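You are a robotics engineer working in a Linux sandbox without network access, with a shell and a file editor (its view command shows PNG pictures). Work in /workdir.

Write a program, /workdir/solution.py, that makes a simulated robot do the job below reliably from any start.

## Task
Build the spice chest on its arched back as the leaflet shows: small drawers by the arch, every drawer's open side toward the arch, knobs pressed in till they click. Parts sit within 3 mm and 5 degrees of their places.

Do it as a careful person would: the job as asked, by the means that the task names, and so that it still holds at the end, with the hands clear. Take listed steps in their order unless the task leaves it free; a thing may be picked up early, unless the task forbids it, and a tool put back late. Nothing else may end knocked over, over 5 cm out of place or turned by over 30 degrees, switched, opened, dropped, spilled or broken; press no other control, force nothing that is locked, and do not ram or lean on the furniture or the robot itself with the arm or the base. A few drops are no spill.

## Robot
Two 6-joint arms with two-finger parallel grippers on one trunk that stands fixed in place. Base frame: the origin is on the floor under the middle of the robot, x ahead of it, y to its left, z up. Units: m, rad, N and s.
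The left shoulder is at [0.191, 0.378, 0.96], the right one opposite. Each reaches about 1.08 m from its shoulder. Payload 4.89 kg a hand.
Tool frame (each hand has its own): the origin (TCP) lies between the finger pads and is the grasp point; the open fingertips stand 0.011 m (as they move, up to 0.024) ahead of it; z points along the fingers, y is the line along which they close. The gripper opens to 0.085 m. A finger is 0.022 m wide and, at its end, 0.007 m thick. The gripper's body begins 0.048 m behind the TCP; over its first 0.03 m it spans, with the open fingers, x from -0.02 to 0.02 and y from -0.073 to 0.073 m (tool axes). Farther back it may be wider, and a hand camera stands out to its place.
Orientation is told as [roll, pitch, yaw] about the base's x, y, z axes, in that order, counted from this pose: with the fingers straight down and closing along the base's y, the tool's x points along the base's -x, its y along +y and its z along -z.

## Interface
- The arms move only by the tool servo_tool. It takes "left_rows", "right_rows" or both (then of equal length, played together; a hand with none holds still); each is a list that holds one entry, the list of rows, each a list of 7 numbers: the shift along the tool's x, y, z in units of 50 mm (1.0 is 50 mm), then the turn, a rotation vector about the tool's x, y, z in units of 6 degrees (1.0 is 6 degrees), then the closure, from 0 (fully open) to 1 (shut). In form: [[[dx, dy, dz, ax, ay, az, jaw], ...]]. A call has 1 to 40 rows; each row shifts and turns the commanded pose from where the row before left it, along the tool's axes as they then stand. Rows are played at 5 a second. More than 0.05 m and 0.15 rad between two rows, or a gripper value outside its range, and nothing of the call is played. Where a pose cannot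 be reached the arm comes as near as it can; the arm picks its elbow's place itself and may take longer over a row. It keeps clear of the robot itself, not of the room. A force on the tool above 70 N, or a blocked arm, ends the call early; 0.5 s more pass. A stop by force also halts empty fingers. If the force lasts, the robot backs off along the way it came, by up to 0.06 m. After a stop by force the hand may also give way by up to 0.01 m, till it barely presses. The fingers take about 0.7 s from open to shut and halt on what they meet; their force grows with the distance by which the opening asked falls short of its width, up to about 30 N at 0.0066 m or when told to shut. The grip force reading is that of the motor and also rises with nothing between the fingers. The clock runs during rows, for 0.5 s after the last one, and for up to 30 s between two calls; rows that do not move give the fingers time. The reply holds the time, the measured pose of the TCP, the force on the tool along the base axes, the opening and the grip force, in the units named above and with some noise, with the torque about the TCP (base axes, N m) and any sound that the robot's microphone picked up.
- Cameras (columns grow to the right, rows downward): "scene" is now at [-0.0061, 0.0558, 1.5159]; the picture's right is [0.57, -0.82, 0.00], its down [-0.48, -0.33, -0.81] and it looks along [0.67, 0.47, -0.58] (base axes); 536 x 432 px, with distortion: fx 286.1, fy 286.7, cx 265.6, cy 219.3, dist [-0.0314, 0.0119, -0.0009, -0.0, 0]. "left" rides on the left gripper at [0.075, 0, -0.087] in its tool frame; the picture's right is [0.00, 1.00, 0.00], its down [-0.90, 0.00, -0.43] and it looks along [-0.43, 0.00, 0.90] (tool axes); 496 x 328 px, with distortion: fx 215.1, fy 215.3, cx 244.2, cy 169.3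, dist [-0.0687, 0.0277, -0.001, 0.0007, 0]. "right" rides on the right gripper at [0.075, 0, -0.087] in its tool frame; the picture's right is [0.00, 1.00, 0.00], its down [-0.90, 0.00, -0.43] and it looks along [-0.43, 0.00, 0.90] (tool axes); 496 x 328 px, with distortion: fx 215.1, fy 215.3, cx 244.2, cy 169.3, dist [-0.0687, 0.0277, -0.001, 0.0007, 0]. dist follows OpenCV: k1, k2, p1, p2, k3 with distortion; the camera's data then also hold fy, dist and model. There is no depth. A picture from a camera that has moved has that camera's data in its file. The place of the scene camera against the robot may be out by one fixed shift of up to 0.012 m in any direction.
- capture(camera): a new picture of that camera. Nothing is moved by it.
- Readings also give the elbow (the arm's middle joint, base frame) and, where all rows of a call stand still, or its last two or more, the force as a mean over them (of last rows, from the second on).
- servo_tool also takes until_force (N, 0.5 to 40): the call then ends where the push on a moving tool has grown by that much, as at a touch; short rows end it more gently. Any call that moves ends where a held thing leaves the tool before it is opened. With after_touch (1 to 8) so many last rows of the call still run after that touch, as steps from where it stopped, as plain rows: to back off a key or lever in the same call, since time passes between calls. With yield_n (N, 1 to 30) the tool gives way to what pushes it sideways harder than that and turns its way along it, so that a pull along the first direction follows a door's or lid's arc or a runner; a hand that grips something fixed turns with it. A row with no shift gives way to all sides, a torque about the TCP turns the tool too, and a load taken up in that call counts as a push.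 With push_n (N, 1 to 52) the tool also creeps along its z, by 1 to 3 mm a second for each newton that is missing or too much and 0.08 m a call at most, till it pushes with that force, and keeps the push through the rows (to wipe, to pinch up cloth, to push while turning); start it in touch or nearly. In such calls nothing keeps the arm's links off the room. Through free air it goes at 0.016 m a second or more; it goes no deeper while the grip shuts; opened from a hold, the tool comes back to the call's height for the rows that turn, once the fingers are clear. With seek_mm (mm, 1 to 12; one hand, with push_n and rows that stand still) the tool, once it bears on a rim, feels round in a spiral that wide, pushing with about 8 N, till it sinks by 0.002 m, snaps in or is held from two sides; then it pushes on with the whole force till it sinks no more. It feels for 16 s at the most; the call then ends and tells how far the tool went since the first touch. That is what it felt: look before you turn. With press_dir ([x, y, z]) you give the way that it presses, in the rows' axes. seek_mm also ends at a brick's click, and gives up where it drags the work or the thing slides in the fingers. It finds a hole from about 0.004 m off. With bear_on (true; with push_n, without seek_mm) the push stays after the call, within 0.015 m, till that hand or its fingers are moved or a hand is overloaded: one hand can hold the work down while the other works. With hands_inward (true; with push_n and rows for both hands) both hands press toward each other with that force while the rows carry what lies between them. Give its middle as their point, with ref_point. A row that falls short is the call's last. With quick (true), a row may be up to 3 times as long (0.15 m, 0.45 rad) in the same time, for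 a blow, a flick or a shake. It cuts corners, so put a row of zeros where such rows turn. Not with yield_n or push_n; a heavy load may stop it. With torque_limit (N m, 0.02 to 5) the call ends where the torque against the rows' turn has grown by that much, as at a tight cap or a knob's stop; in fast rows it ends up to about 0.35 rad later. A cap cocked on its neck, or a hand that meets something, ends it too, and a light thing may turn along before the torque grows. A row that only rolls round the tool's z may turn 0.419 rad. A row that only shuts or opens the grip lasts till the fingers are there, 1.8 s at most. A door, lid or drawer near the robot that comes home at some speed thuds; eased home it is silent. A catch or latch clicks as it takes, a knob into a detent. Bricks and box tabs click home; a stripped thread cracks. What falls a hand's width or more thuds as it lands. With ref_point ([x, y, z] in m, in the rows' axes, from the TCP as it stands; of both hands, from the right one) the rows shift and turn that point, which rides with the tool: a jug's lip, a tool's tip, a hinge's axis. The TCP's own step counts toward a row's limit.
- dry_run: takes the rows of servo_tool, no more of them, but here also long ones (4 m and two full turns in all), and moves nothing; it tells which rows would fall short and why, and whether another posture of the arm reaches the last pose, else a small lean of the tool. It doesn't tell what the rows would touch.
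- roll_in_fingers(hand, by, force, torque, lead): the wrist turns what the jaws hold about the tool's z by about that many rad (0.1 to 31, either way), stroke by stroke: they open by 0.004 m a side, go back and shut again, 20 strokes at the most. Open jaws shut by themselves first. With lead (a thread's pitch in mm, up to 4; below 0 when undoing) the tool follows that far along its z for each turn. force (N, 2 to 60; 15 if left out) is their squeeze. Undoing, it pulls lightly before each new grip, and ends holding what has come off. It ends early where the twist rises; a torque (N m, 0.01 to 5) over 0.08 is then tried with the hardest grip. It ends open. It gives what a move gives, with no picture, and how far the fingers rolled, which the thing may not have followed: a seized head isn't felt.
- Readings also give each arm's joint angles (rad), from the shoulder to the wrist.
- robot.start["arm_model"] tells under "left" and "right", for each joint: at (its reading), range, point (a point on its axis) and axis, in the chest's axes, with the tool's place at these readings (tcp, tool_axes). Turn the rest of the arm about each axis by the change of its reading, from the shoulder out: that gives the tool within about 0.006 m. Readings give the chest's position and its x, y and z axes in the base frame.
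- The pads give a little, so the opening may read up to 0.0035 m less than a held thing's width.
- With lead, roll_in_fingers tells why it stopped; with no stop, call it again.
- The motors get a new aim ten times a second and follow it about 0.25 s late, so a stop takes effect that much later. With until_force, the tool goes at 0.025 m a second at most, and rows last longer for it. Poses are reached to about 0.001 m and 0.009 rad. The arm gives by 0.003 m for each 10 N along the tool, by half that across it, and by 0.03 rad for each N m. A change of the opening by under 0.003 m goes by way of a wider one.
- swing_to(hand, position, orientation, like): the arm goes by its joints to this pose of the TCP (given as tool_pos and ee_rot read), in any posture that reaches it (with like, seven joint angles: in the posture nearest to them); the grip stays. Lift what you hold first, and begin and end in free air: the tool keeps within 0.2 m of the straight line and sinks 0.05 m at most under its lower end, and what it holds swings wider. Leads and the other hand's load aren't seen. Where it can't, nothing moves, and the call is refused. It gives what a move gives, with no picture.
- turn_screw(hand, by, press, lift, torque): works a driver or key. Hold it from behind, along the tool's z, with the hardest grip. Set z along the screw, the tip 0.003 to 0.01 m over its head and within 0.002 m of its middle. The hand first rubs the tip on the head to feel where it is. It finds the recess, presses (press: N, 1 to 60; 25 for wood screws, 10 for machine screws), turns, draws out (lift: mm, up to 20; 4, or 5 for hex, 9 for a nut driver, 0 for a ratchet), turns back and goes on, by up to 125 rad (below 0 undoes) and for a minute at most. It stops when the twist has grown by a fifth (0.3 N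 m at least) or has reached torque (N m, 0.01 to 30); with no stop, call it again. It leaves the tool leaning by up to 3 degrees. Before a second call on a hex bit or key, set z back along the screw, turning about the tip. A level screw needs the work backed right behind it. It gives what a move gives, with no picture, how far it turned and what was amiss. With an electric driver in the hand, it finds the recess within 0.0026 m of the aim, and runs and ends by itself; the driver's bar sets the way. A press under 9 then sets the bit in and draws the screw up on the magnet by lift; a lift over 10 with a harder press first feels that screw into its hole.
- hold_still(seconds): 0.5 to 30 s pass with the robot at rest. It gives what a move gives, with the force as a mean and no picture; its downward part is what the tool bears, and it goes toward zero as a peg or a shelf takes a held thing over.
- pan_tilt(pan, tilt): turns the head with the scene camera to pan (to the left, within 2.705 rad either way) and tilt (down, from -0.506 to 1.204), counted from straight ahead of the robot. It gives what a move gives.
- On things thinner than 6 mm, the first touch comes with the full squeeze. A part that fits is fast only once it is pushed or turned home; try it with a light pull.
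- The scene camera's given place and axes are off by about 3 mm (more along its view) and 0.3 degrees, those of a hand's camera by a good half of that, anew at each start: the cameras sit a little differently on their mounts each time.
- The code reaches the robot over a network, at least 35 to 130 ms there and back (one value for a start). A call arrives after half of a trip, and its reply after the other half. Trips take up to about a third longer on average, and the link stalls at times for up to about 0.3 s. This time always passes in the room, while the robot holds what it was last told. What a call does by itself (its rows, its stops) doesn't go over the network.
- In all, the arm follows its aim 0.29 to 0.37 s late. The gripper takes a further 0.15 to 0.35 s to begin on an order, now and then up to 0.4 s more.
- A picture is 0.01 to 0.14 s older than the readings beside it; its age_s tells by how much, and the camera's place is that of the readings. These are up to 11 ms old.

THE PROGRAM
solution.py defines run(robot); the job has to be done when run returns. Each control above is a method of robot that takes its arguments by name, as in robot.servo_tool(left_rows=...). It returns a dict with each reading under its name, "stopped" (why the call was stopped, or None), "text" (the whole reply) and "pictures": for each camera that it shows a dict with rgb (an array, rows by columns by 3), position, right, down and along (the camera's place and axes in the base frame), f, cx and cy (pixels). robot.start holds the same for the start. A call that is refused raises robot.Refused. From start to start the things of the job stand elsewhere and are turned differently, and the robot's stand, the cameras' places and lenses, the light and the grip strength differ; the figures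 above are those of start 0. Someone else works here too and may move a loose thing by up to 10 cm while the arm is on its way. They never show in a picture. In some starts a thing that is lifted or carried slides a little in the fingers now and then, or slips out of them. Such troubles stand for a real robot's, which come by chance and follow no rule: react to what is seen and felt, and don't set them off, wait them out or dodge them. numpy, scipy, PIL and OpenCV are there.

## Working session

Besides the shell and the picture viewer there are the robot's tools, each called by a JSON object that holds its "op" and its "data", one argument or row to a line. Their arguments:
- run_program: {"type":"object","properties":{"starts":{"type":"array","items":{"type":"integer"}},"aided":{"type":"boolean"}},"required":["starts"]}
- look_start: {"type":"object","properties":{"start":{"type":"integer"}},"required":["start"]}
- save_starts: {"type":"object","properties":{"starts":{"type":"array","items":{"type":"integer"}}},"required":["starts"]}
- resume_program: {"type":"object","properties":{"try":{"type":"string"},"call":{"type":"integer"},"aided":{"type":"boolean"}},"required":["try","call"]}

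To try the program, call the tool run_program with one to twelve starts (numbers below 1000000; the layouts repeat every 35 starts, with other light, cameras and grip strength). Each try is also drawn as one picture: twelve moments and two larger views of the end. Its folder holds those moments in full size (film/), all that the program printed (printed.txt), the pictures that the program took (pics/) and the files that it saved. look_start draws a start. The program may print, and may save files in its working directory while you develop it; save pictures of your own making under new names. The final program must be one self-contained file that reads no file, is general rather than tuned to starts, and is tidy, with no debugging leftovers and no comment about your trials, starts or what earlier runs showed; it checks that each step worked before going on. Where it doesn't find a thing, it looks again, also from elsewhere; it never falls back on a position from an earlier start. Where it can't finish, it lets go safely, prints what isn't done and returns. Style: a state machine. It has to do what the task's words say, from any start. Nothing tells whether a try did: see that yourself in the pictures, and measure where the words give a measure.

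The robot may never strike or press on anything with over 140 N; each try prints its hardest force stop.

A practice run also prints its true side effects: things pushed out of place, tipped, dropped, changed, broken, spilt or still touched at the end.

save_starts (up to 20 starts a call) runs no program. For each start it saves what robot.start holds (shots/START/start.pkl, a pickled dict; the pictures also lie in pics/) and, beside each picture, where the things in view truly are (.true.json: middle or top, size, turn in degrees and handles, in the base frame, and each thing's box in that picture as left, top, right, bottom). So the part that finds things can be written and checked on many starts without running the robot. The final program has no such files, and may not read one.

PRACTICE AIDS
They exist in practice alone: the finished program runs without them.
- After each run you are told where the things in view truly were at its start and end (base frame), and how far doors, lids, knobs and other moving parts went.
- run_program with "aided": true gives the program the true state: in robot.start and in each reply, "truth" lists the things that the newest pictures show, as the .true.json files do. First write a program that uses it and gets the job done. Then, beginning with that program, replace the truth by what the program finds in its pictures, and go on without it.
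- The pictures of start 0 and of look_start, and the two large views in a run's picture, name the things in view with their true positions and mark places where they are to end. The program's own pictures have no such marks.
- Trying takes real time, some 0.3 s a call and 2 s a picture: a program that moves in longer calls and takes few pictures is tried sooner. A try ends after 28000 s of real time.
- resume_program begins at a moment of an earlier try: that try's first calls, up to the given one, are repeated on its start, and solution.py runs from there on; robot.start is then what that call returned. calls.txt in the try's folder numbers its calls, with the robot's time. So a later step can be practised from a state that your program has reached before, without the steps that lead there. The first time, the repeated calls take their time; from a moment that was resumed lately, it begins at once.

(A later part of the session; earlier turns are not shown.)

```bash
        """Clears the way along which the back is to be drawn within reach."""
        bench, back = self.bench, self.bench.back
        goal, way, in_the_way = work_place(bench)
        if in_the_way:
            if not self.plan_aside(in_the_way[0], way):
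                raise Trouble(f"the {in_the_way[0].shape.name} is in the way and cannot be put aside")
            return self.pick
        if norm(goal[:3, 3] - back.p) < 0.02:
            self.within_reach = True
            return self.choose
        depth = DOWEL_HEIGHT - 3 * MM
        holds = [hold for x in (-DOWEL_X, DOWEL_X) for hold in holds_about(
            np.array([x, 0, DOWEL_HEIGHT - depth / 2]), -UP, Y, 2 * DOWEL_Y + 6 * MM, depth, (0, 0.12, 0.24))]
        self.move = plan_move(bench, back, back.T, [goal], holds)
        if not self.move:
            raise Trouble("the back is out of reach")
        return self.draw_near

    def draw_near(self):
        """Slides the back over the table by two of its dowels."""
        back, arm, _, goal = self.move
        self.grasp()
        stopped = arm.move(at_height(goal @ inv(back.offset), arm.T[2, 3]), step=0.012)
        self.let_go()
        if stopped:
            self.forget(back)
            raise Trouble("the back did not come along")
        return self.choose

    # ---- Taking and leaving a part ---------------------------------------------------

    def forget(self, part):
        self.lost_at = part.p
        self.bench.parts.remove(part)
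        if part.shape is BACK:
            self.within_reach = False

    def grasp(self):
        """Takes a last look at the part and closes the hand on it."""
        bench, (part, arm, hold, _) = self.bench, self.move
        arm.set_jaw(max(opening(hold), 0.05))
        bench.go(arm, arm.within_reach(backed_off(part.T @ hold.T, hold.depth + 0.04)), rest=1)
        views, blockers, trial = [self.rig.view(arm)], bench.others(part) + bench.rack, Part(part.shape, part.T)
        fit({trial: on_bench(4 * MM, 0.5 * MM)}, views, blockers=blockers, reaches=(8, 4, 2, 1.5))
        if support(trial, views, blockers).share < LOST + 0.1:
            self.forget(part)
            raise Trouble(f"the {part.shape.name} is no longer where it was")
        part.T = trial.T
        tool = part.T @ hold.T
        arm.set_jaw(opening(hold))
        arm.move(backed_off(tool, hold.depth + 8 * MM), step=0.015)
        if arm.move(tool, step=0.005, until_force=8):
            self.forget(part)
            raise Trouble(f"the fingers met something on their way to the {part.shape.name}")
        arm.settle(tool, within=1.1 * MM, tries=2)
        arm.grip(0)
        if not -3.5 * MM < arm.width - hold.width < 1.5 * MM:
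            self.forget(part)
            raise Trouble(f"the fingers did not close on the {part.shape.name}")
        part.ride(arm)
        closing = part.offset[:3, :3] @ hold.T[:3, 1]
        part.offset = turned_about(part.offset, np.zeros(3), swing(closing, Y))
        part.offset[1, 3] = inv(hold.T)[1, 3]

    def check_grip(self):
        part, arm, hold, _ = self.move
        if arm.width < hold.width - 4 * MM:
            raise Trouble(f"the {part.shape.name} slipped from the fingers")

    def let_go(self):
        part, arm, hold, _ = self.move
        part.ride(None)
        arm.grip(min(OPEN, hold.width + 0.7 * SLACK))
        self.back_away(arm, hold.depth + 8 * MM)

    @staticmethod
    def back_away(arm, by):
        clear = arm.within_reach(backed_off(arm.T, by), 0.003)
        arm.move(clear, arm.within_reach(shifted(clear, UP * 0.025)), step=0.012)

    def pick(self):
        arm = self.move.arm
        self.grasp()
        arm.move(shifted(arm.T, UP * 0.025), step=0.008)
        self.check_grip()
        return self.set_down if self.seat is None else self.carry

    def set_down(self):
        """Stands the held part on its spot of the table."""
        bench, (part, arm, _, goal) = self.bench, self.move
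        bench.go(arm, shifted(goal @ inv(part.offset), UP * 0.025))
        self.check_grip()
        arm.move(shifted(goal @ inv(part.offset), -UP * 3 * MM), step=0.002, until_force=3)
        self.let_go()
        part.T = goal
        return self.choose

    # ---- Building a part in ----------------------------------------------------------

    @property
    def home(self):
        """Where the held part belongs now; a knob goes where its drawer's hole was seen."""
        T = self.bench.back.T @ self.seat
        drawer = self.drawer_below()
        return shifted(T, (drawer.p - T[:3, 3]) * (1, 1, 0)) if drawer else T

    def drawer_below(self):
        if self.move.part.shape is not KNOB:
            return None
        return min((self.done[place] for place in DRAWER_PLACES),
                   key=lambda drawer: norm(drawer.offset[:2, 3] - self.seat[:2, 3]))

    @property
    def height(self):
        return self.move.part.p[2] - self.home[2, 3]

    def tool_at(self, height, aside=(0, 0)):
        """The tool's pose that has the held part this high over its place."""
        return self.home @ pose((*aside, height)) @ inv(self.move.part.offset)

    def carry(self):
        """Brings the part over its place, and the other hand's camera to a view of both."""
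        bench, (part, arm, _, _), entry = self.bench, self.move, self.place.entry
        bench.go(arm, self.tool_at(entry + 0.016))
        self.check_grip()
        facing = heading(arm.T[:3, 1] if part.shape is KNOB else self.home[:3, 1])
        if part.shape is SMALL and abs(part.offset[1, 0]) > 0.5:
            facing += 0.5
        facing += 0.4 * (0, 1, -1)[self.troubles[self.place] % 3]
        target = part.p - UP * (part.shape.half[2] - 5 * MM)
        distance = 0.17 + 0.5 * part.shape.half[0]
        avoid = bench.body(arm, arm.T) + arm.boxes(self.tool_at(0), OPEN)
        T = bench.vantage(arm.other, target, distance, [facing, facing + np.pi], 0.55, avoid)
        if T is None:
            raise Trouble("the other hand finds no view of the place")
        arm.other.set_jaw(OPEN)
        bench.go(arm.other, T, rest=1)
        return self.align

    def measure(self):
        """Sees how the held part sits in the fingers, and where the chest lies."""
        bench, (part, arm, _, _) = self.bench, self.move
        self.check_grip()
        views, believed = [self.rig.view(hand) for hand in self.rig.arms], part.T
        blockers, rated = bench.others(part), []
        starts = [(0, 0, 0), *itertools.product((0, -0.012, 0.012), (0, 0.01), (0, -0.18, 0.18))]
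        for x, z, pitch in starts:
            trial = Part(part.shape, arm.T @ pose((x, 0, z), turn(Y * pitch)) @ part.offset)
            fit({trial: in_hand(arm)}, views, blockers=blockers, reaches=(8, 4, 2))
            rated.append((support(trial, views, blockers), trial.T))
            if rated[-1][0].share > 0.72:
                break
        seen, part.T = max(rated, key=lambda pair: pair[0].score)
        if fit_chest(bench, views, {part: in_hand(arm), **self.play_of_drawer()}).share < LOST:
            raise Trouble("the chest is not where it was")
        if seen.share < LOST:
            part.T = believed
            raise Trouble(f"the {part.shape.name} is not to be seen in the fingers")
        return views

    def play_of_drawer(self):
        drawer = self.drawer_below()
        return {drawer: on_bench(0.4 * MM, 0.1 * MM, 0.001)} if drawer else {}

    def align(self):
        """Makes sure that the part is the right way round before it goes in."""
        bench, (part, arm, hold, goal) = self.bench, self.move
        if orient(part, self.measure(), bench.others(part)):
            self.move = Move(part, arm, hold._replace(T=inv(part.offset)), goal)
            return self.replan
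        if part.shape in DRAWERS and part.certainty < 0.5:
            raise Trouble("it is not clear which side of the drawer is open")
        self.rig.heard = ""
        return self.enter

    def replan(self):
        """Goes on with the part as it is held now, or else puts it down to take it anew."""
        bench, (part, arm, hold, _), place = self.bench, self.move, self.place
        if self.seat is not None and self.troubles[place] % 3 < 2:
            goal = best_goal(bench, arm, part, hold, place_poses(bench.back.T, place), place)
            if goal is not None:
                self.seat = inv(bench.back.T) @ goal
                return self.carry
        for spot in free_spots(bench, part):
            goal = best_goal(bench, arm, part, hold, resting_poses(part.shape, spot))
            if goal is not None:
                self.move = self.move._replace(goal=goal)
                return self.set_down
        raise Trouble(f"there is no room to put the {part.shape.name} down")

    def enter(self):
        """Feels for the opening with a light touch, a little aside each time that it meets a rim."""
        (part, arm, _, _), entry = self.move, self.place.entry
        for attempt, aside in enumerate(PROBES):
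            if attempt:
                arm.move(shifted(arm.T, UP * (entry + 4 * MM - self.height)), step=0.002, rest=1)
                self.measure()
            feet = apply(part.offset, [part.shape.half * (side, 0, -1) for side in (-1, 1)])
            arm.move(self.tool_at(entry + 3 * MM, aside), step=0.006)
            arm.settle(self.tool_at(entry + 3 * MM, aside), feet)
            arm.move(shifted(arm.T, UP * (entry - 8 * MM - self.height)), step=MM, until_force=2.5)
            self.check_grip()
            if self.height < entry - 5.5 * MM:
                return self.slide_home
        raise Trouble(f"the {part.shape.name} does not find its way in")

    def slide_home(self):
        """Slides the part down; where it binds, it is set straight again."""
        part, arm, hold, _ = self.move
        last = release_height(part.shape, part.offset, hold.width)
        for attempt in range(4):
            if attempt:
                self.measure()
                arm.move(self.tool_at(self.height + abs(part.T[2, 0]) * part.shape.half[0]), step=0.002)
            end = last if last else -2 * MM
            arm.move(shifted(arm.T, UP * (end - self.height)), step=0.002, until_force=3.5 + attempt)
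            self.check_grip()
            if self.height < last + 3 * MM or part.shape is KNOB:
                break
        if not last and self.height < 6 * MM:
            arm.move(shifted(arm.T, -UP * (self.height + 5 * MM)), step=MM, until_force=15 if part.shape is KNOB else 7)
        self.let_go()
        part.ride(self.bench.back)
        return self.check

    def check(self):
        """Sees whether the part sits in its place."""
        bench, part = self.bench, self.move.part
        views = [self.rig.view(hand) for hand in self.rig.arms]
        fit_chest(bench, views, {part: on_bench(MM)})
        seen = self.sight(part, [self.home, part.T], views)
        off = local(self.home, apply(part.T, part.shape.half * [(-1, 0, 1), (1, 0, 1)]))
        high, aside = off[:, 2].max() - part.shape.half[2], norm(off.mean(0)[:2])
        if seen.share < LOST or aside > 4 * MM:
            self.forget(part)
            raise Trouble(f"the {part.shape.name} is not in its place")
        clicked = "snap" in self.rig.heard or "click" in self.rig.heard
        if not clicked if part.shape is KNOB else high > 2 * MM:
            return self.press
        part.offset = self.seat
        self.done[self.place] = part
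        return self.choose

    def sight(self, part, poses, views):
        """Moves the part to what the views bear out best, near one of these poses."""
        blockers, rated = self.bench.others(part), []
        for T in poses:
            trial = Part(part.shape, T)
            fit({trial: on_bench(MM, 2 * MM, 0.015)}, views, blockers=blockers, reaches=(4, 2, 1.5))
            rated.append((support(trial, views, blockers), trial.T))
        seen, part.T = max(rated, key=lambda pair: pair[0].score)
        return seen

    def press(self):
        """Pushes the part down with the closed fingertips, at its higher end."""
        bench, (part, arm, _, _) = self.bench, self.move
        self.troubles[self.place] += 1
        if self.troubles[self.place] > TROUBLES_PER_PART:
            raise Trouble(f"the {part.shape.name} does not go home")
        along = np.sign(part.T[2, 0]) * max(0, part.shape.half[0] - 0.028)
        point = apply(part.T, (along, 0, part.shape.half[2]))
        bearing, obstacles = arm.bearing(point), bench.obstacles(arm)
        for lean, spin in itertools.product((0, 0.2, 0.4), (0, 0.8, -0.8, 1.6)):
            R = turn(UP * bearing) @ turn(-Y * lean) @ turn(UP * spin) @ FINGERS_DOWN
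            over = shifted(backed_off(pose(point, R), fingertip(0)), UP * 0.015)
            if arm.reaches(over) and clearance(arm.boxes(shifted(over, -UP * 0.008), 0), obstacles) > 0:
                break
        else:
            raise Trouble(f"the {part.shape.name} cannot be reached to press it")
        arm.grip(0)
        bench.go(arm, over)
        arm.move(shifted(over, -UP * (self.height + 0.025)), step=0.002, until_force=25 if part.shape is KNOB else 12)
        arm.move(over, step=0.01)
        arm.set_jaw(0.05)
        self.back_away(arm, 0.01)
        return self.check

    # ---- Ending ----------------------------------------------------------------------

    def inspect(self):
        return self.withdraw

    def recover(self):
        """Gets the hands free after a trouble, and goes on from what they still hold."""
        bench = self.bench
        for arm in self.rig.arms:
            for part in bench.carried_by(arm):
                if arm.width > self.move.hold.width - 4 * MM:
                    arm.move(arm.within_reach(shifted(arm.T, UP * 0.015)), step=0.003)
                    return self.replan
                self.forget(part)
            if clearance(arm.boxes(), bench.obstacles(arm)) < ROOM or (self.move and arm is self.move.arm):
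                arm.grip(min(OPEN, arm.width + 0.01))
                self.back_away(arm, 0.03)
        return self.choose

    def give_up(self):
        return self.withdraw

    def withdraw(self):
        for arm in self.rig.arms + self.rig.arms:
            self.bench.park(arm)
        return None


def run(robot):
    cv2.setNumThreads(1)
    Assembly(robot).run()
E
python3 - <<'E'
exec(open('/workdir/dev/ed.py').read())
sub('30','''    def boxes(self, T=None''','''    def within_reach(self, T, spare=0.012):
        """The pose, drawn toward the shoulder as far as it must be."""
        return shifted(T, -1.2 * max(0, spare - self.posture(T)[0]) * direction(self.bearing(T[:3, 3])))

    def boxes(self, T=None''')
span('60','            toward_base = -dir','        routes = [[goal]]','''            T = at_height(T, max(start[2, 3], goal[2, 3]) + lift)
            return arm.within_reach(shifted(T, -inward * direction(arm.bearing(T[:3, 3]))))

''')
E
cat > dev/trace.py <<'E'
# ---- dev tracing of the state machine
import builtins,traceback
def print(*a,**k):
    builtins.print(*a,**k)
    if not k: log('!!',*a)
def _wrap(cls,name,after=None):
    f=getattr(cls,name)
    @functools.wraps(f)
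    def g(self,*a,**k):
        if after is None:
            log('>>',name,self.place and self.place.shape.name,'cpu%.0f'%time.process_time())
            if name in('choose','recover','survey','carry','check','make_room'): _snap(self,name)
            if name==STOP_AT: return None
        r=f(self,*a,**k)
        if after: after(self,r,*a)
        return r
    setattr(cls,name,g)
class _P(pickle.Pickler):
    def persistent_id(s,o):
        if isinstance(o,Shape): return ('shape',o.name)
        if isinstance(o,Spy): return ('robot',)
        if isinstance(o,type) and globals().get(o.__name__) is o and o.__module__==__name__: return ('cls',o.__name__)
class _U(pickle.Unpickler):
    def persistent_load(s,i): return s.robot if i[0]=='robot' else globals()[i[1]] if i[0]=='cls' else {h.name:h for h in KIT}[i[1]]
def _snap(job,name):
    r=job.rig.readings; job.rig.readings={k:v for k,v in r.items() if k!='pictures'}
    with open(f's{job.rig.robot.n:03d}_{name}.job','wb') as f: _P(f).dump(job)
STOP_AT=None; RESUME=None
for _n,_f in list(vars(Assembly).items()):
    if callable(_f) and not isinstance(_f,staticmethod) and _f.__code__.co_argcount==1 and _n not in('run','report','note_rack','grasp','check_grip','let_go','drawer_below','measure','play_of_drawer'): _wrap(Assembly,_n)
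_wrap(Bench,'add',lambda s,r,p:log('   found',p.shape.name,show(p.T)))
_wrap(Assembly,'measure',lambda s,r:log('   at',dev6(s.home,s.move.part.T),'slid',dev6(inv(s.move.hold.T),s.move.part.offset),'chest',show(s.bench.back.T)[:34],'sup %.2f %d'%support(s.move.part,r,s.bench.others(s.move.part))))
_wrap(Assembly,'sight',lambda s,r,p,poses,v:log('   sits',dev6(poses[0],p.T),'sup %.2f %d'%r))
_wrap(Assembly,'check_grip',lambda s,r:s.seat is not None and s.height<.08 and norm(s.move.part.p[:2]-s.home[:2,3])<.01 and log('   h',dev6(s.home,s.move.part.T)))
_wrap(Assembly,'grasp',lambda s,r:log('   grasped',s.move.part.shape.name,s.move.arm.name,'tilt %.2f'%s.move.hold.cost,show(s.move.part.T),'w',s.move.arm.width))
_fc=fit_chest
def fit_chest(*a,**k):
    r=_fc(*a,**k); log('   chest sup %.2f %d'%r); return r
_or=orient
def orient(p,*a):
    r=_or(p,*a)
    if p.shape in DRAWERS: log('   orient flip',r,'%.2f'%p.certainty)
    return r
def run(robot):
    cv2.setNumThreads(1)
    try:
        if RESUME:
            first=pickle.load(open(os.path.dirname(RESUME)+'/first.pkl','rb')); robot.start={**first,**robot.start}
            u=_U(open(RESUME,'rb')); u.robot=Spy(robot); job=u.load(); u.robot.rig=job.rig; u.robot.last=job.rig.readings; _JOB[:]=[job.bench]
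            u.robot.n=int(os.path.basename(RESUME)[1:].split('_')[0])
            fresh=Assembly(u.robot); u.robot.rig=job.rig; _JOB[:]=[job.bench]
            for a,b in((job,fresh),(job.bench,fresh.bench),(job.rig,fresh.rig)):
                for k,v in vars(b).items(): vars(a).setdefault(k,v)
            job.locate=getattr(job,os.path.basename(RESUME)[:-4].split('_',1)[1])
        else: job=Assembly(Spy(robot))
        job.run()
        if STOP_AT is None and job.bench.back:
            b=job.bench; a=b.nearest_arm(b.back.p); log('END'); b.look(a,b.back.p+UP*.1,.27,[a.bearing(b.back.p)],1.15)
    except Exception: log(traceback.format_exc()); raise
E
echo "STOP_AT='make_room'" > dev/opt.py; dev/mk.sh dev/trace.py dev/opt.py; wc -l solution.py
```

```text
1829 solution.py
```

{"op": "run_program", "data": {
  "starts": [0,3,14],
  "aided": true
}}

```text
start 0: the program ran to its end; ended at 62 s after 41 calls; force stops 0; side effects: none; picture: runs/014_start0/film.png
truly, at the start (base frame, m): arched chest back middle [0.61, 0.475, 0.75], turned 50.0 degrees; chest side middle [0.349, 0.578, 0.781], turned -135.0 degrees; chest side middle [0.381, 0.609, 0.781], turned -135.0 degrees; plain dovetailed board middle [0.412, 0.641, 0.781], turned -45.0 degrees; grooved dovetailed board middle [0.444, 0.673, 0.781], turned -45.0 degrees; chest shelf board middle [0.476, 0.705, 0.781], turned -45.0 degrees; chest divider middle [0.476, 0.769, 0.781], turned 45.0 degrees; chest divider middle [0.54, 0.705, 0.781], turned 45.0 degrees; wide spice drawer middle [0.771, 0.153, 0.775], turned 116.0 degrees; small spice drawer middle [0.682, 0.311, 0.775], turned 74.0 degrees; small spice drawer middle [0.786, 0.293, 0.775], turned 126.0 degrees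; small spice drawer middle [0.938, 0.171, 0.775], turned -26.0 degrees; walnut drawer knob middle [0.863, 0.466, 0.755], turned -72.0 degrees; walnut drawer knob middle [0.933, 0.359, 0.755], turned 51.0 degrees; walnut drawer knob middle [0.979, 0.262, 0.755], turned -82.0 degrees
truly, at the end (base frame, m): arched chest back middle [0.61, 0.475, 0.75], turned 50.0 degrees; chest side middle [0.349, 0.578, 0.781], turned -135.0 degrees; chest side middle [0.381, 0.609, 0.781], turned -135.0 degrees; plain dovetailed board middle [0.412, 0.641, 0.781], turned -45.0 degrees; grooved dovetailed board middle [0.444, 0.673, 0.781], turned -45.0 degrees; chest shelf board middle [0.476, 0.705, 0.781], turned -45.0 degrees; chest divider middle [0.476, 0.769, 0.781], turned 45.0 degrees; chest divider middle [0.54, 0.705, 0.781], turned 45.0 degrees; wide spice drawer middle [0.771, 0.153, 0.775], turned 116.0 degrees; small spice drawer middle [0.682, 0.311, 0.775], turned 74.0 degrees; small spice drawer middle [0.786, 0.293, 0.775], turned 126.0 degrees; small spice drawer middle [0.938, 0.171, 0.775], turned -26.0 degrees; walnut drawer knob middle [0.863, 0.466, 0.755], turned -72.0 degrees; walnut drawer knob middle [0.835, 0.317, 0.748], turned -45.0 degrees; walnut drawer knob middle [0.933, 0.359, 0.755], turned 51.0 degrees; walnut drawer knob middle [0.979, 0.262, 0.755], turned -82.0 degrees
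Not done: 2 x side, 1 x plain dovetailed board, 1 x grooved dovetailed board, 1 x shelf, 2 x divider, 3 x small drawer, 1 x wide drawer, 4 x knob

start 3: the program ran to its end; ended at 54 s after 38 calls; force stops 0; side effects: none; picture: runs/014_start3/film.png
truly, at the start (base frame, m): arched chest back middle [0.888, 0.063, 0.75], turned -3.0 degrees; chest side middle [0.705, 0.312, 0.781], turned -180.0 degrees; chest side middle [0.75, 0.312, 0.781], turned -180.0 degrees; plain dovetailed board middle [0.795, 0.312, 0.781], turned -90.0 degrees; grooved dovetailed board middle [0.84, 0.312, 0.781], turned -90.0 degrees; chest shelf board middle [0.885, 0.312, 0.781], turned -90.0 degrees; chest divider middle [0.93, 0.357, 0.781], turned 0.0 degrees; chest divider middle [0.93, 0.267, 0.781], turned 0.0 degrees; wide spice drawer middle [0.702, -0.193, 0.775], turned -96.0 degrees; small spice drawer middle [0.703, 0.006, 0.775], turned -81.0 degrees; small spice drawer middle [0.821, -0.192, 0.775], turned 177.0 degrees; small spice drawer middle [0.802, -0.338, 0.775], turned 152.0 degrees; walnut drawer knob middle [0.965, -0.111, 0.755], turned 159.0 degrees; walnut drawer knob middle [0.977, -0.16, 0.755], turned -118.0 degrees; walnut drawer knob middle [0.865, -0.27, 0.755], turned 96.0 degrees; walnut drawer knob middle [0.938, -0.348, 0.755], turned -9.0 degrees
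truly, at the end (base frame, m): arched chest back middle [0.888, 0.063, 0.75], turned -3.0 degrees; chest side middle [0.705, 0.312, 0.781], turned -180.0 degrees; chest side middle [0.75, 0.312, 0.781], turned -180.0 degrees; plain dovetailed board middle [0.795, 0.312, 0.781], turned -90.0 degrees; grooved dovetailed board middle [0.84, 0.312, 0.781], turned -90.0 degrees; chest shelf board middle [0.885, 0.312, 0.781], turned -90.0 degrees; chest divider middle [0.93, 0.357, 0.781], turned 0.0 degrees; chest divider middle [0.93, 0.267, 0.781], turned 0.0 degrees; wide spice drawer middle [0.702, -0.193, 0.775], turned -96.0 degrees; small spice drawer middle [0.703, 0.006, 0.775], turned -81.0 degrees; small spice drawer middle [0.821, -0.192, 0.775], turned 177.0 degrees; small spice drawer middle [0.802, -0.338, 0.775], turned 152.0 degrees; walnut drawer knob middle [0.965, -0.111, 0.755], turned 159.0 degrees; walnut drawer knob middle [0.977, -0.16, 0.755], turned -118.0 degrees; walnut drawer knob middle [0.865, -0.27, 0.755], turned 96.0 degrees; walnut drawer knob middle [0.938, -0.348, 0.755], turned -9.0 degrees
Not done: 2 x side, 1 x plain dovetailed board, 1 x grooved dovetailed board, 1 x shelf, 2 x divider, 3 x small drawer, 1 x wide drawer, 4 x knob

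start 14: the program ran to its end; ended at 62 s after 42 calls; force stops 0; side effects: none; picture: runs/014_start14/film.png
truly, at the start (base frame, m): arched chest back middle [0.787, 0.048, 0.75], turned 179.0 degrees; chest side middle [0.655, 0.262, 0.781], turned -180.0 degrees; chest side middle [0.7, 0.262, 0.781], turned -180.0 degrees; plain dovetailed board middle [0.745, 0.262, 0.781], turned -90.0 degrees; grooved dovetailed board middle [0.79, 0.262, 0.781], turned -90.0 degrees; chest shelf board middle [0.835, 0.262, 0.781], turned -90.0 degrees; chest divider middle [0.88, 0.307, 0.781], turned 0.0 degrees; chest divider middle [0.88, 0.217, 0.781], turned 0.0 degrees; wide spice drawer middle [0.652, -0.319, 0.775], turned -104.0 degrees; small spice drawer middle [0.65, -0.117, 0.775], turned -67.0 degrees; small spice drawer middle [0.778, -0.191, 0.775], turned 90.0 degrees; small spice drawer middle [0.753, -0.377, 0.775], turned -161.0 degrees; walnut drawer knob middle [0.887, -0.134, 0.755], turned 149.0 degrees; walnut drawer knob middle [0.884, -0.24, 0.748], turned 112.0 degrees; walnut drawer knob middle [0.891, -0.321, 0.748], turned 20.0 degrees; walnut drawer knob middle [0.928, -0.33, 0.755], turned -17.0 degrees
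truly, at the end (base frame, m): arched chest back middle [0.787, 0.048, 0.75], turned 179.0 degrees; chest side middle [0.655, 0.262, 0.781], turned -180.0 degrees; chest side middle [0.7, 0.262, 0.781], turned -180.0 degrees; plain dovetailed board middle [0.745, 0.262, 0.781], turned -90.0 degrees; grooved dovetailed board middle [0.79, 0.262, 0.781], turned -90.0 degrees; chest shelf board middle [0.835, 0.262, 0.781], turned -90.0 degrees; chest divider middle [0.88, 0.307, 0.781], turned 0.0 degrees; chest divider middle [0.88, 0.217, 0.781], turned 0.0 degrees; wide spice drawer middle [0.652, -0.319, 0.775], turned -104.0 degrees; small spice drawer middle [0.65, -0.117, 0.775], turned -67.0 degrees; small spice drawer middle [0.778, -0.191, 0.775], turned 90.0 degrees; small spice drawer middle [0.753, -0.377, 0.775], turned -161.0 degrees; walnut drawer knob middle [0.887, -0.134, 0.755], turned 149.0 degrees; walnut drawer knob middle [0.884, -0.24, 0.748], turned 112.0 degrees; walnut drawer knob middle [0.891, -0.321, 0.748], turned 20.0 degrees; walnut drawer knob middle [0.928, -0.33, 0.755], turned -17.0 degrees
Not done: 2 x side, 1 x plain dovetailed board, 1 x grooved dovetailed board, 1 x shelf, 2 x divider, 3 x small drawer, 1 x wide drawer, 4 x knob
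```

```bash
cd /workdir && wc -l dev/src/*.py dev/*.py
```

```text
   155 dev/src/10_geometry.py
   177 dev/src/20_parts.py
   205 dev/src/30_arms.py
    72 dev/src/40_views.py
   124 dev/src/50_fitting.py
   140 dev/src/60_bench.py
   198 dev/src/70_finding.py
   148 dev/src/80_grasps.py
   488 dev/src/90_job.py
    42 dev/base0.py
    81 dev/core1.py
     6 dev/ed.py
    24 dev/exp_dove.py
    26 dev/exp_fine.py
   105 dev/exp_mech.py
    18 dev/exp_survey.py
    35 dev/geo_back.py
     2 dev/head.py
    60 dev/hooks.py
    24 dev/layouts.py
    17 dev/mont.py
    49 dev/off.py
     1 dev/opt.py
    17 dev/t.py
    59 dev/trace.py
    38 dev/vis1.py
  2311 total
```

```bash
cd /workdir && for s in 0 3 14; do echo == $s; grep -v '^  #' runs/014_start$s/log.txt | head -70; done
```

```text
== 0
>> locate side cpu0
   found arched back (621.1 464.0 749.1) yaw 49.60 tilt 0.03
>> calibrate side cpu1
>> survey side cpu2
   found grooved dovetailed board (444.8 673.5 779.9) yaw 135.09 tilt 0.41
   found plain dovetailed board (413.0 641.2 779.2) yaw 134.95 tilt 0.17
   found shelf (476.1 704.8 781.3) yaw -45.01 tilt 0.10
   found side (380.6 609.6 781.0) yaw 135.04 tilt 0.36
   found side (348.5 577.6 780.9) yaw 135.15 tilt 0.22
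   found divider (540.4 705.6 781.2) yaw 134.40 tilt 0.05
   found divider (476.2 768.9 779.1) yaw 136.78 tilt 0.02
   found knob (402.6 516.7 755.1) yaw 39.86 tilt 180.00
   found wide drawer (772.1 153.0 774.4) yaw 116.32 tilt 0.23
   orient flip True 0.18
   found small drawer (682.7 310.6 774.1) yaw 74.04 tilt 0.26
   orient flip False 0.23
   found small drawer (786.4 292.4 774.4) yaw 125.76 tilt 0.27
   orient flip False 0.31
   found knob block (862.3 350.0 750.9) yaw 134.91 tilt 0.22
   found knob (862.9 466.4 755.2) yaw -59.65 tilt 179.97
   found knob (934.4 359.0 755.8) yaw -80.59 tilt 0.00
   found small drawer (939.0 170.6 774.4) yaw 154.05 tilt 0.26
   orient flip True 0.17
   found knob (980.2 262.2 755.7) yaw -69.69 tilt 0.01
>> choose side cpu5
>> make_room side cpu5
!! Not done: 2 x side, 1 x plain dovetailed board, 1 x grooved dovetailed board, 1 x shelf, 2 x divider, 3 x small drawer, 1 x wide drawer, 4 x knob
== 3
>> locate side cpu0
   found arched back (885.5 44.9 747.2) yaw -3.22 tilt 0.12
>> calibrate side cpu1
>> survey side cpu2
   found grooved dovetailed board (840.5 312.0 779.5) yaw 90.00 tilt 0.14
   found shelf (886.9 311.6 778.0) yaw -90.11 tilt 0.80
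   found plain dovetailed board (795.1 313.6 780.1) yaw 89.98 tilt 0.13
   found side (750.1 312.3 780.6) yaw 89.87 tilt 0.41
   found side (704.8 312.2 780.8) yaw 90.08 tilt 0.02
   found divider (930.6 266.9 781.0) yaw 89.88 tilt 0.01
   found divider (930.2 357.1 781.4) yaw 89.48 tilt 0.05
   found knob (700.6 392.8 754.5) yaw -179.99 tilt 180.00
   found wide drawer (701.7 -192.8 773.4) yaw 84.43 tilt 0.16
   orient flip False 0.00
   found small drawer (703.1 6.5 774.1) yaw 98.63 tilt 0.12
   orient flip False 0.00
   found small drawer (821.4 -191.6 773.1) yaw 176.62 tilt 0.09
   orient flip False 0.27
   found small drawer (802.7 -339.5 772.2) yaw 151.93 tilt 0.07
   orient flip False 0.00
   found knob block (907.0 -212.1 749.7) yaw 89.97 tilt 0.12
   found knob (964.7 -110.9 755.0) yaw 109.32 tilt 0.00
   found knob (977.1 -160.0 754.8) yaw 88.36 tilt 0.01
   found knob (937.9 -348.2 754.9) yaw 58.01 tilt 0.01
>> choose side cpu5
>> make_room side cpu5
!! Not done: 2 x side, 1 x plain dovetailed board, 1 x grooved dovetailed board, 1 x shelf, 2 x divider, 3 x small drawer, 1 x wide drawer, 4 x knob
== 14
>> locate side cpu0
   found arched back (787.1 62.9 746.7) yaw 178.48 tilt 0.01
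>> calibrate side cpu1
>> survey side cpu2
   found plain dovetailed board (744.9 262.1 781.2) yaw 89.80 tilt 0.42
   found grooved dovetailed board (790.4 261.9 779.7) yaw 90.01 tilt 0.41
   found shelf (834.8 262.1 780.6) yaw -90.27 tilt 0.11
   found side (699.9 262.1 780.4) yaw 89.96 tilt 0.05
   found side (654.9 262.2 780.5) yaw 89.91 tilt 0.25
   found divider (879.9 216.7 780.6) yaw 89.20 tilt 0.07
   found divider (879.4 306.8 779.2) yaw 89.27 tilt 0.04
   found knob (911.4 293.9 754.6) yaw 50.00 tilt 0.00
   found knob (850.2 168.1 754.6) yaw 19.76 tilt 0.00
   found knob (898.8 316.9 754.6) yaw -179.96 tilt 0.00
   found wide drawer (651.8 -319.0 774.9) yaw 76.11 tilt 0.14
   orient flip False 0.07
   found small drawer (650.2 -116.4 774.1) yaw 112.66 tilt 0.16
   orient flip True 0.22
   found small drawer (778.9 -191.2 773.9) yaw 89.88 tilt 0.11
   orient flip False 0.54
   found knob block (848.8 -291.1 750.8) yaw 94.02 tilt 0.09
   found knob (886.6 -134.3 756.0) yaw 88.23 tilt 0.01
   found small drawer (753.3 -378.0 774.1) yaw 18.54 tilt 0.02
   orient flip True 0.79
>> choose side cpu5
>> make_room side cpu5
!! Not done: 2 x side, 1 x plain dovetailed board, 1 x grooved dovetailed board, 1 x shelf, 2 x divider, 3 x small drawer, 1 x wide drawer, 4 x knob
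```

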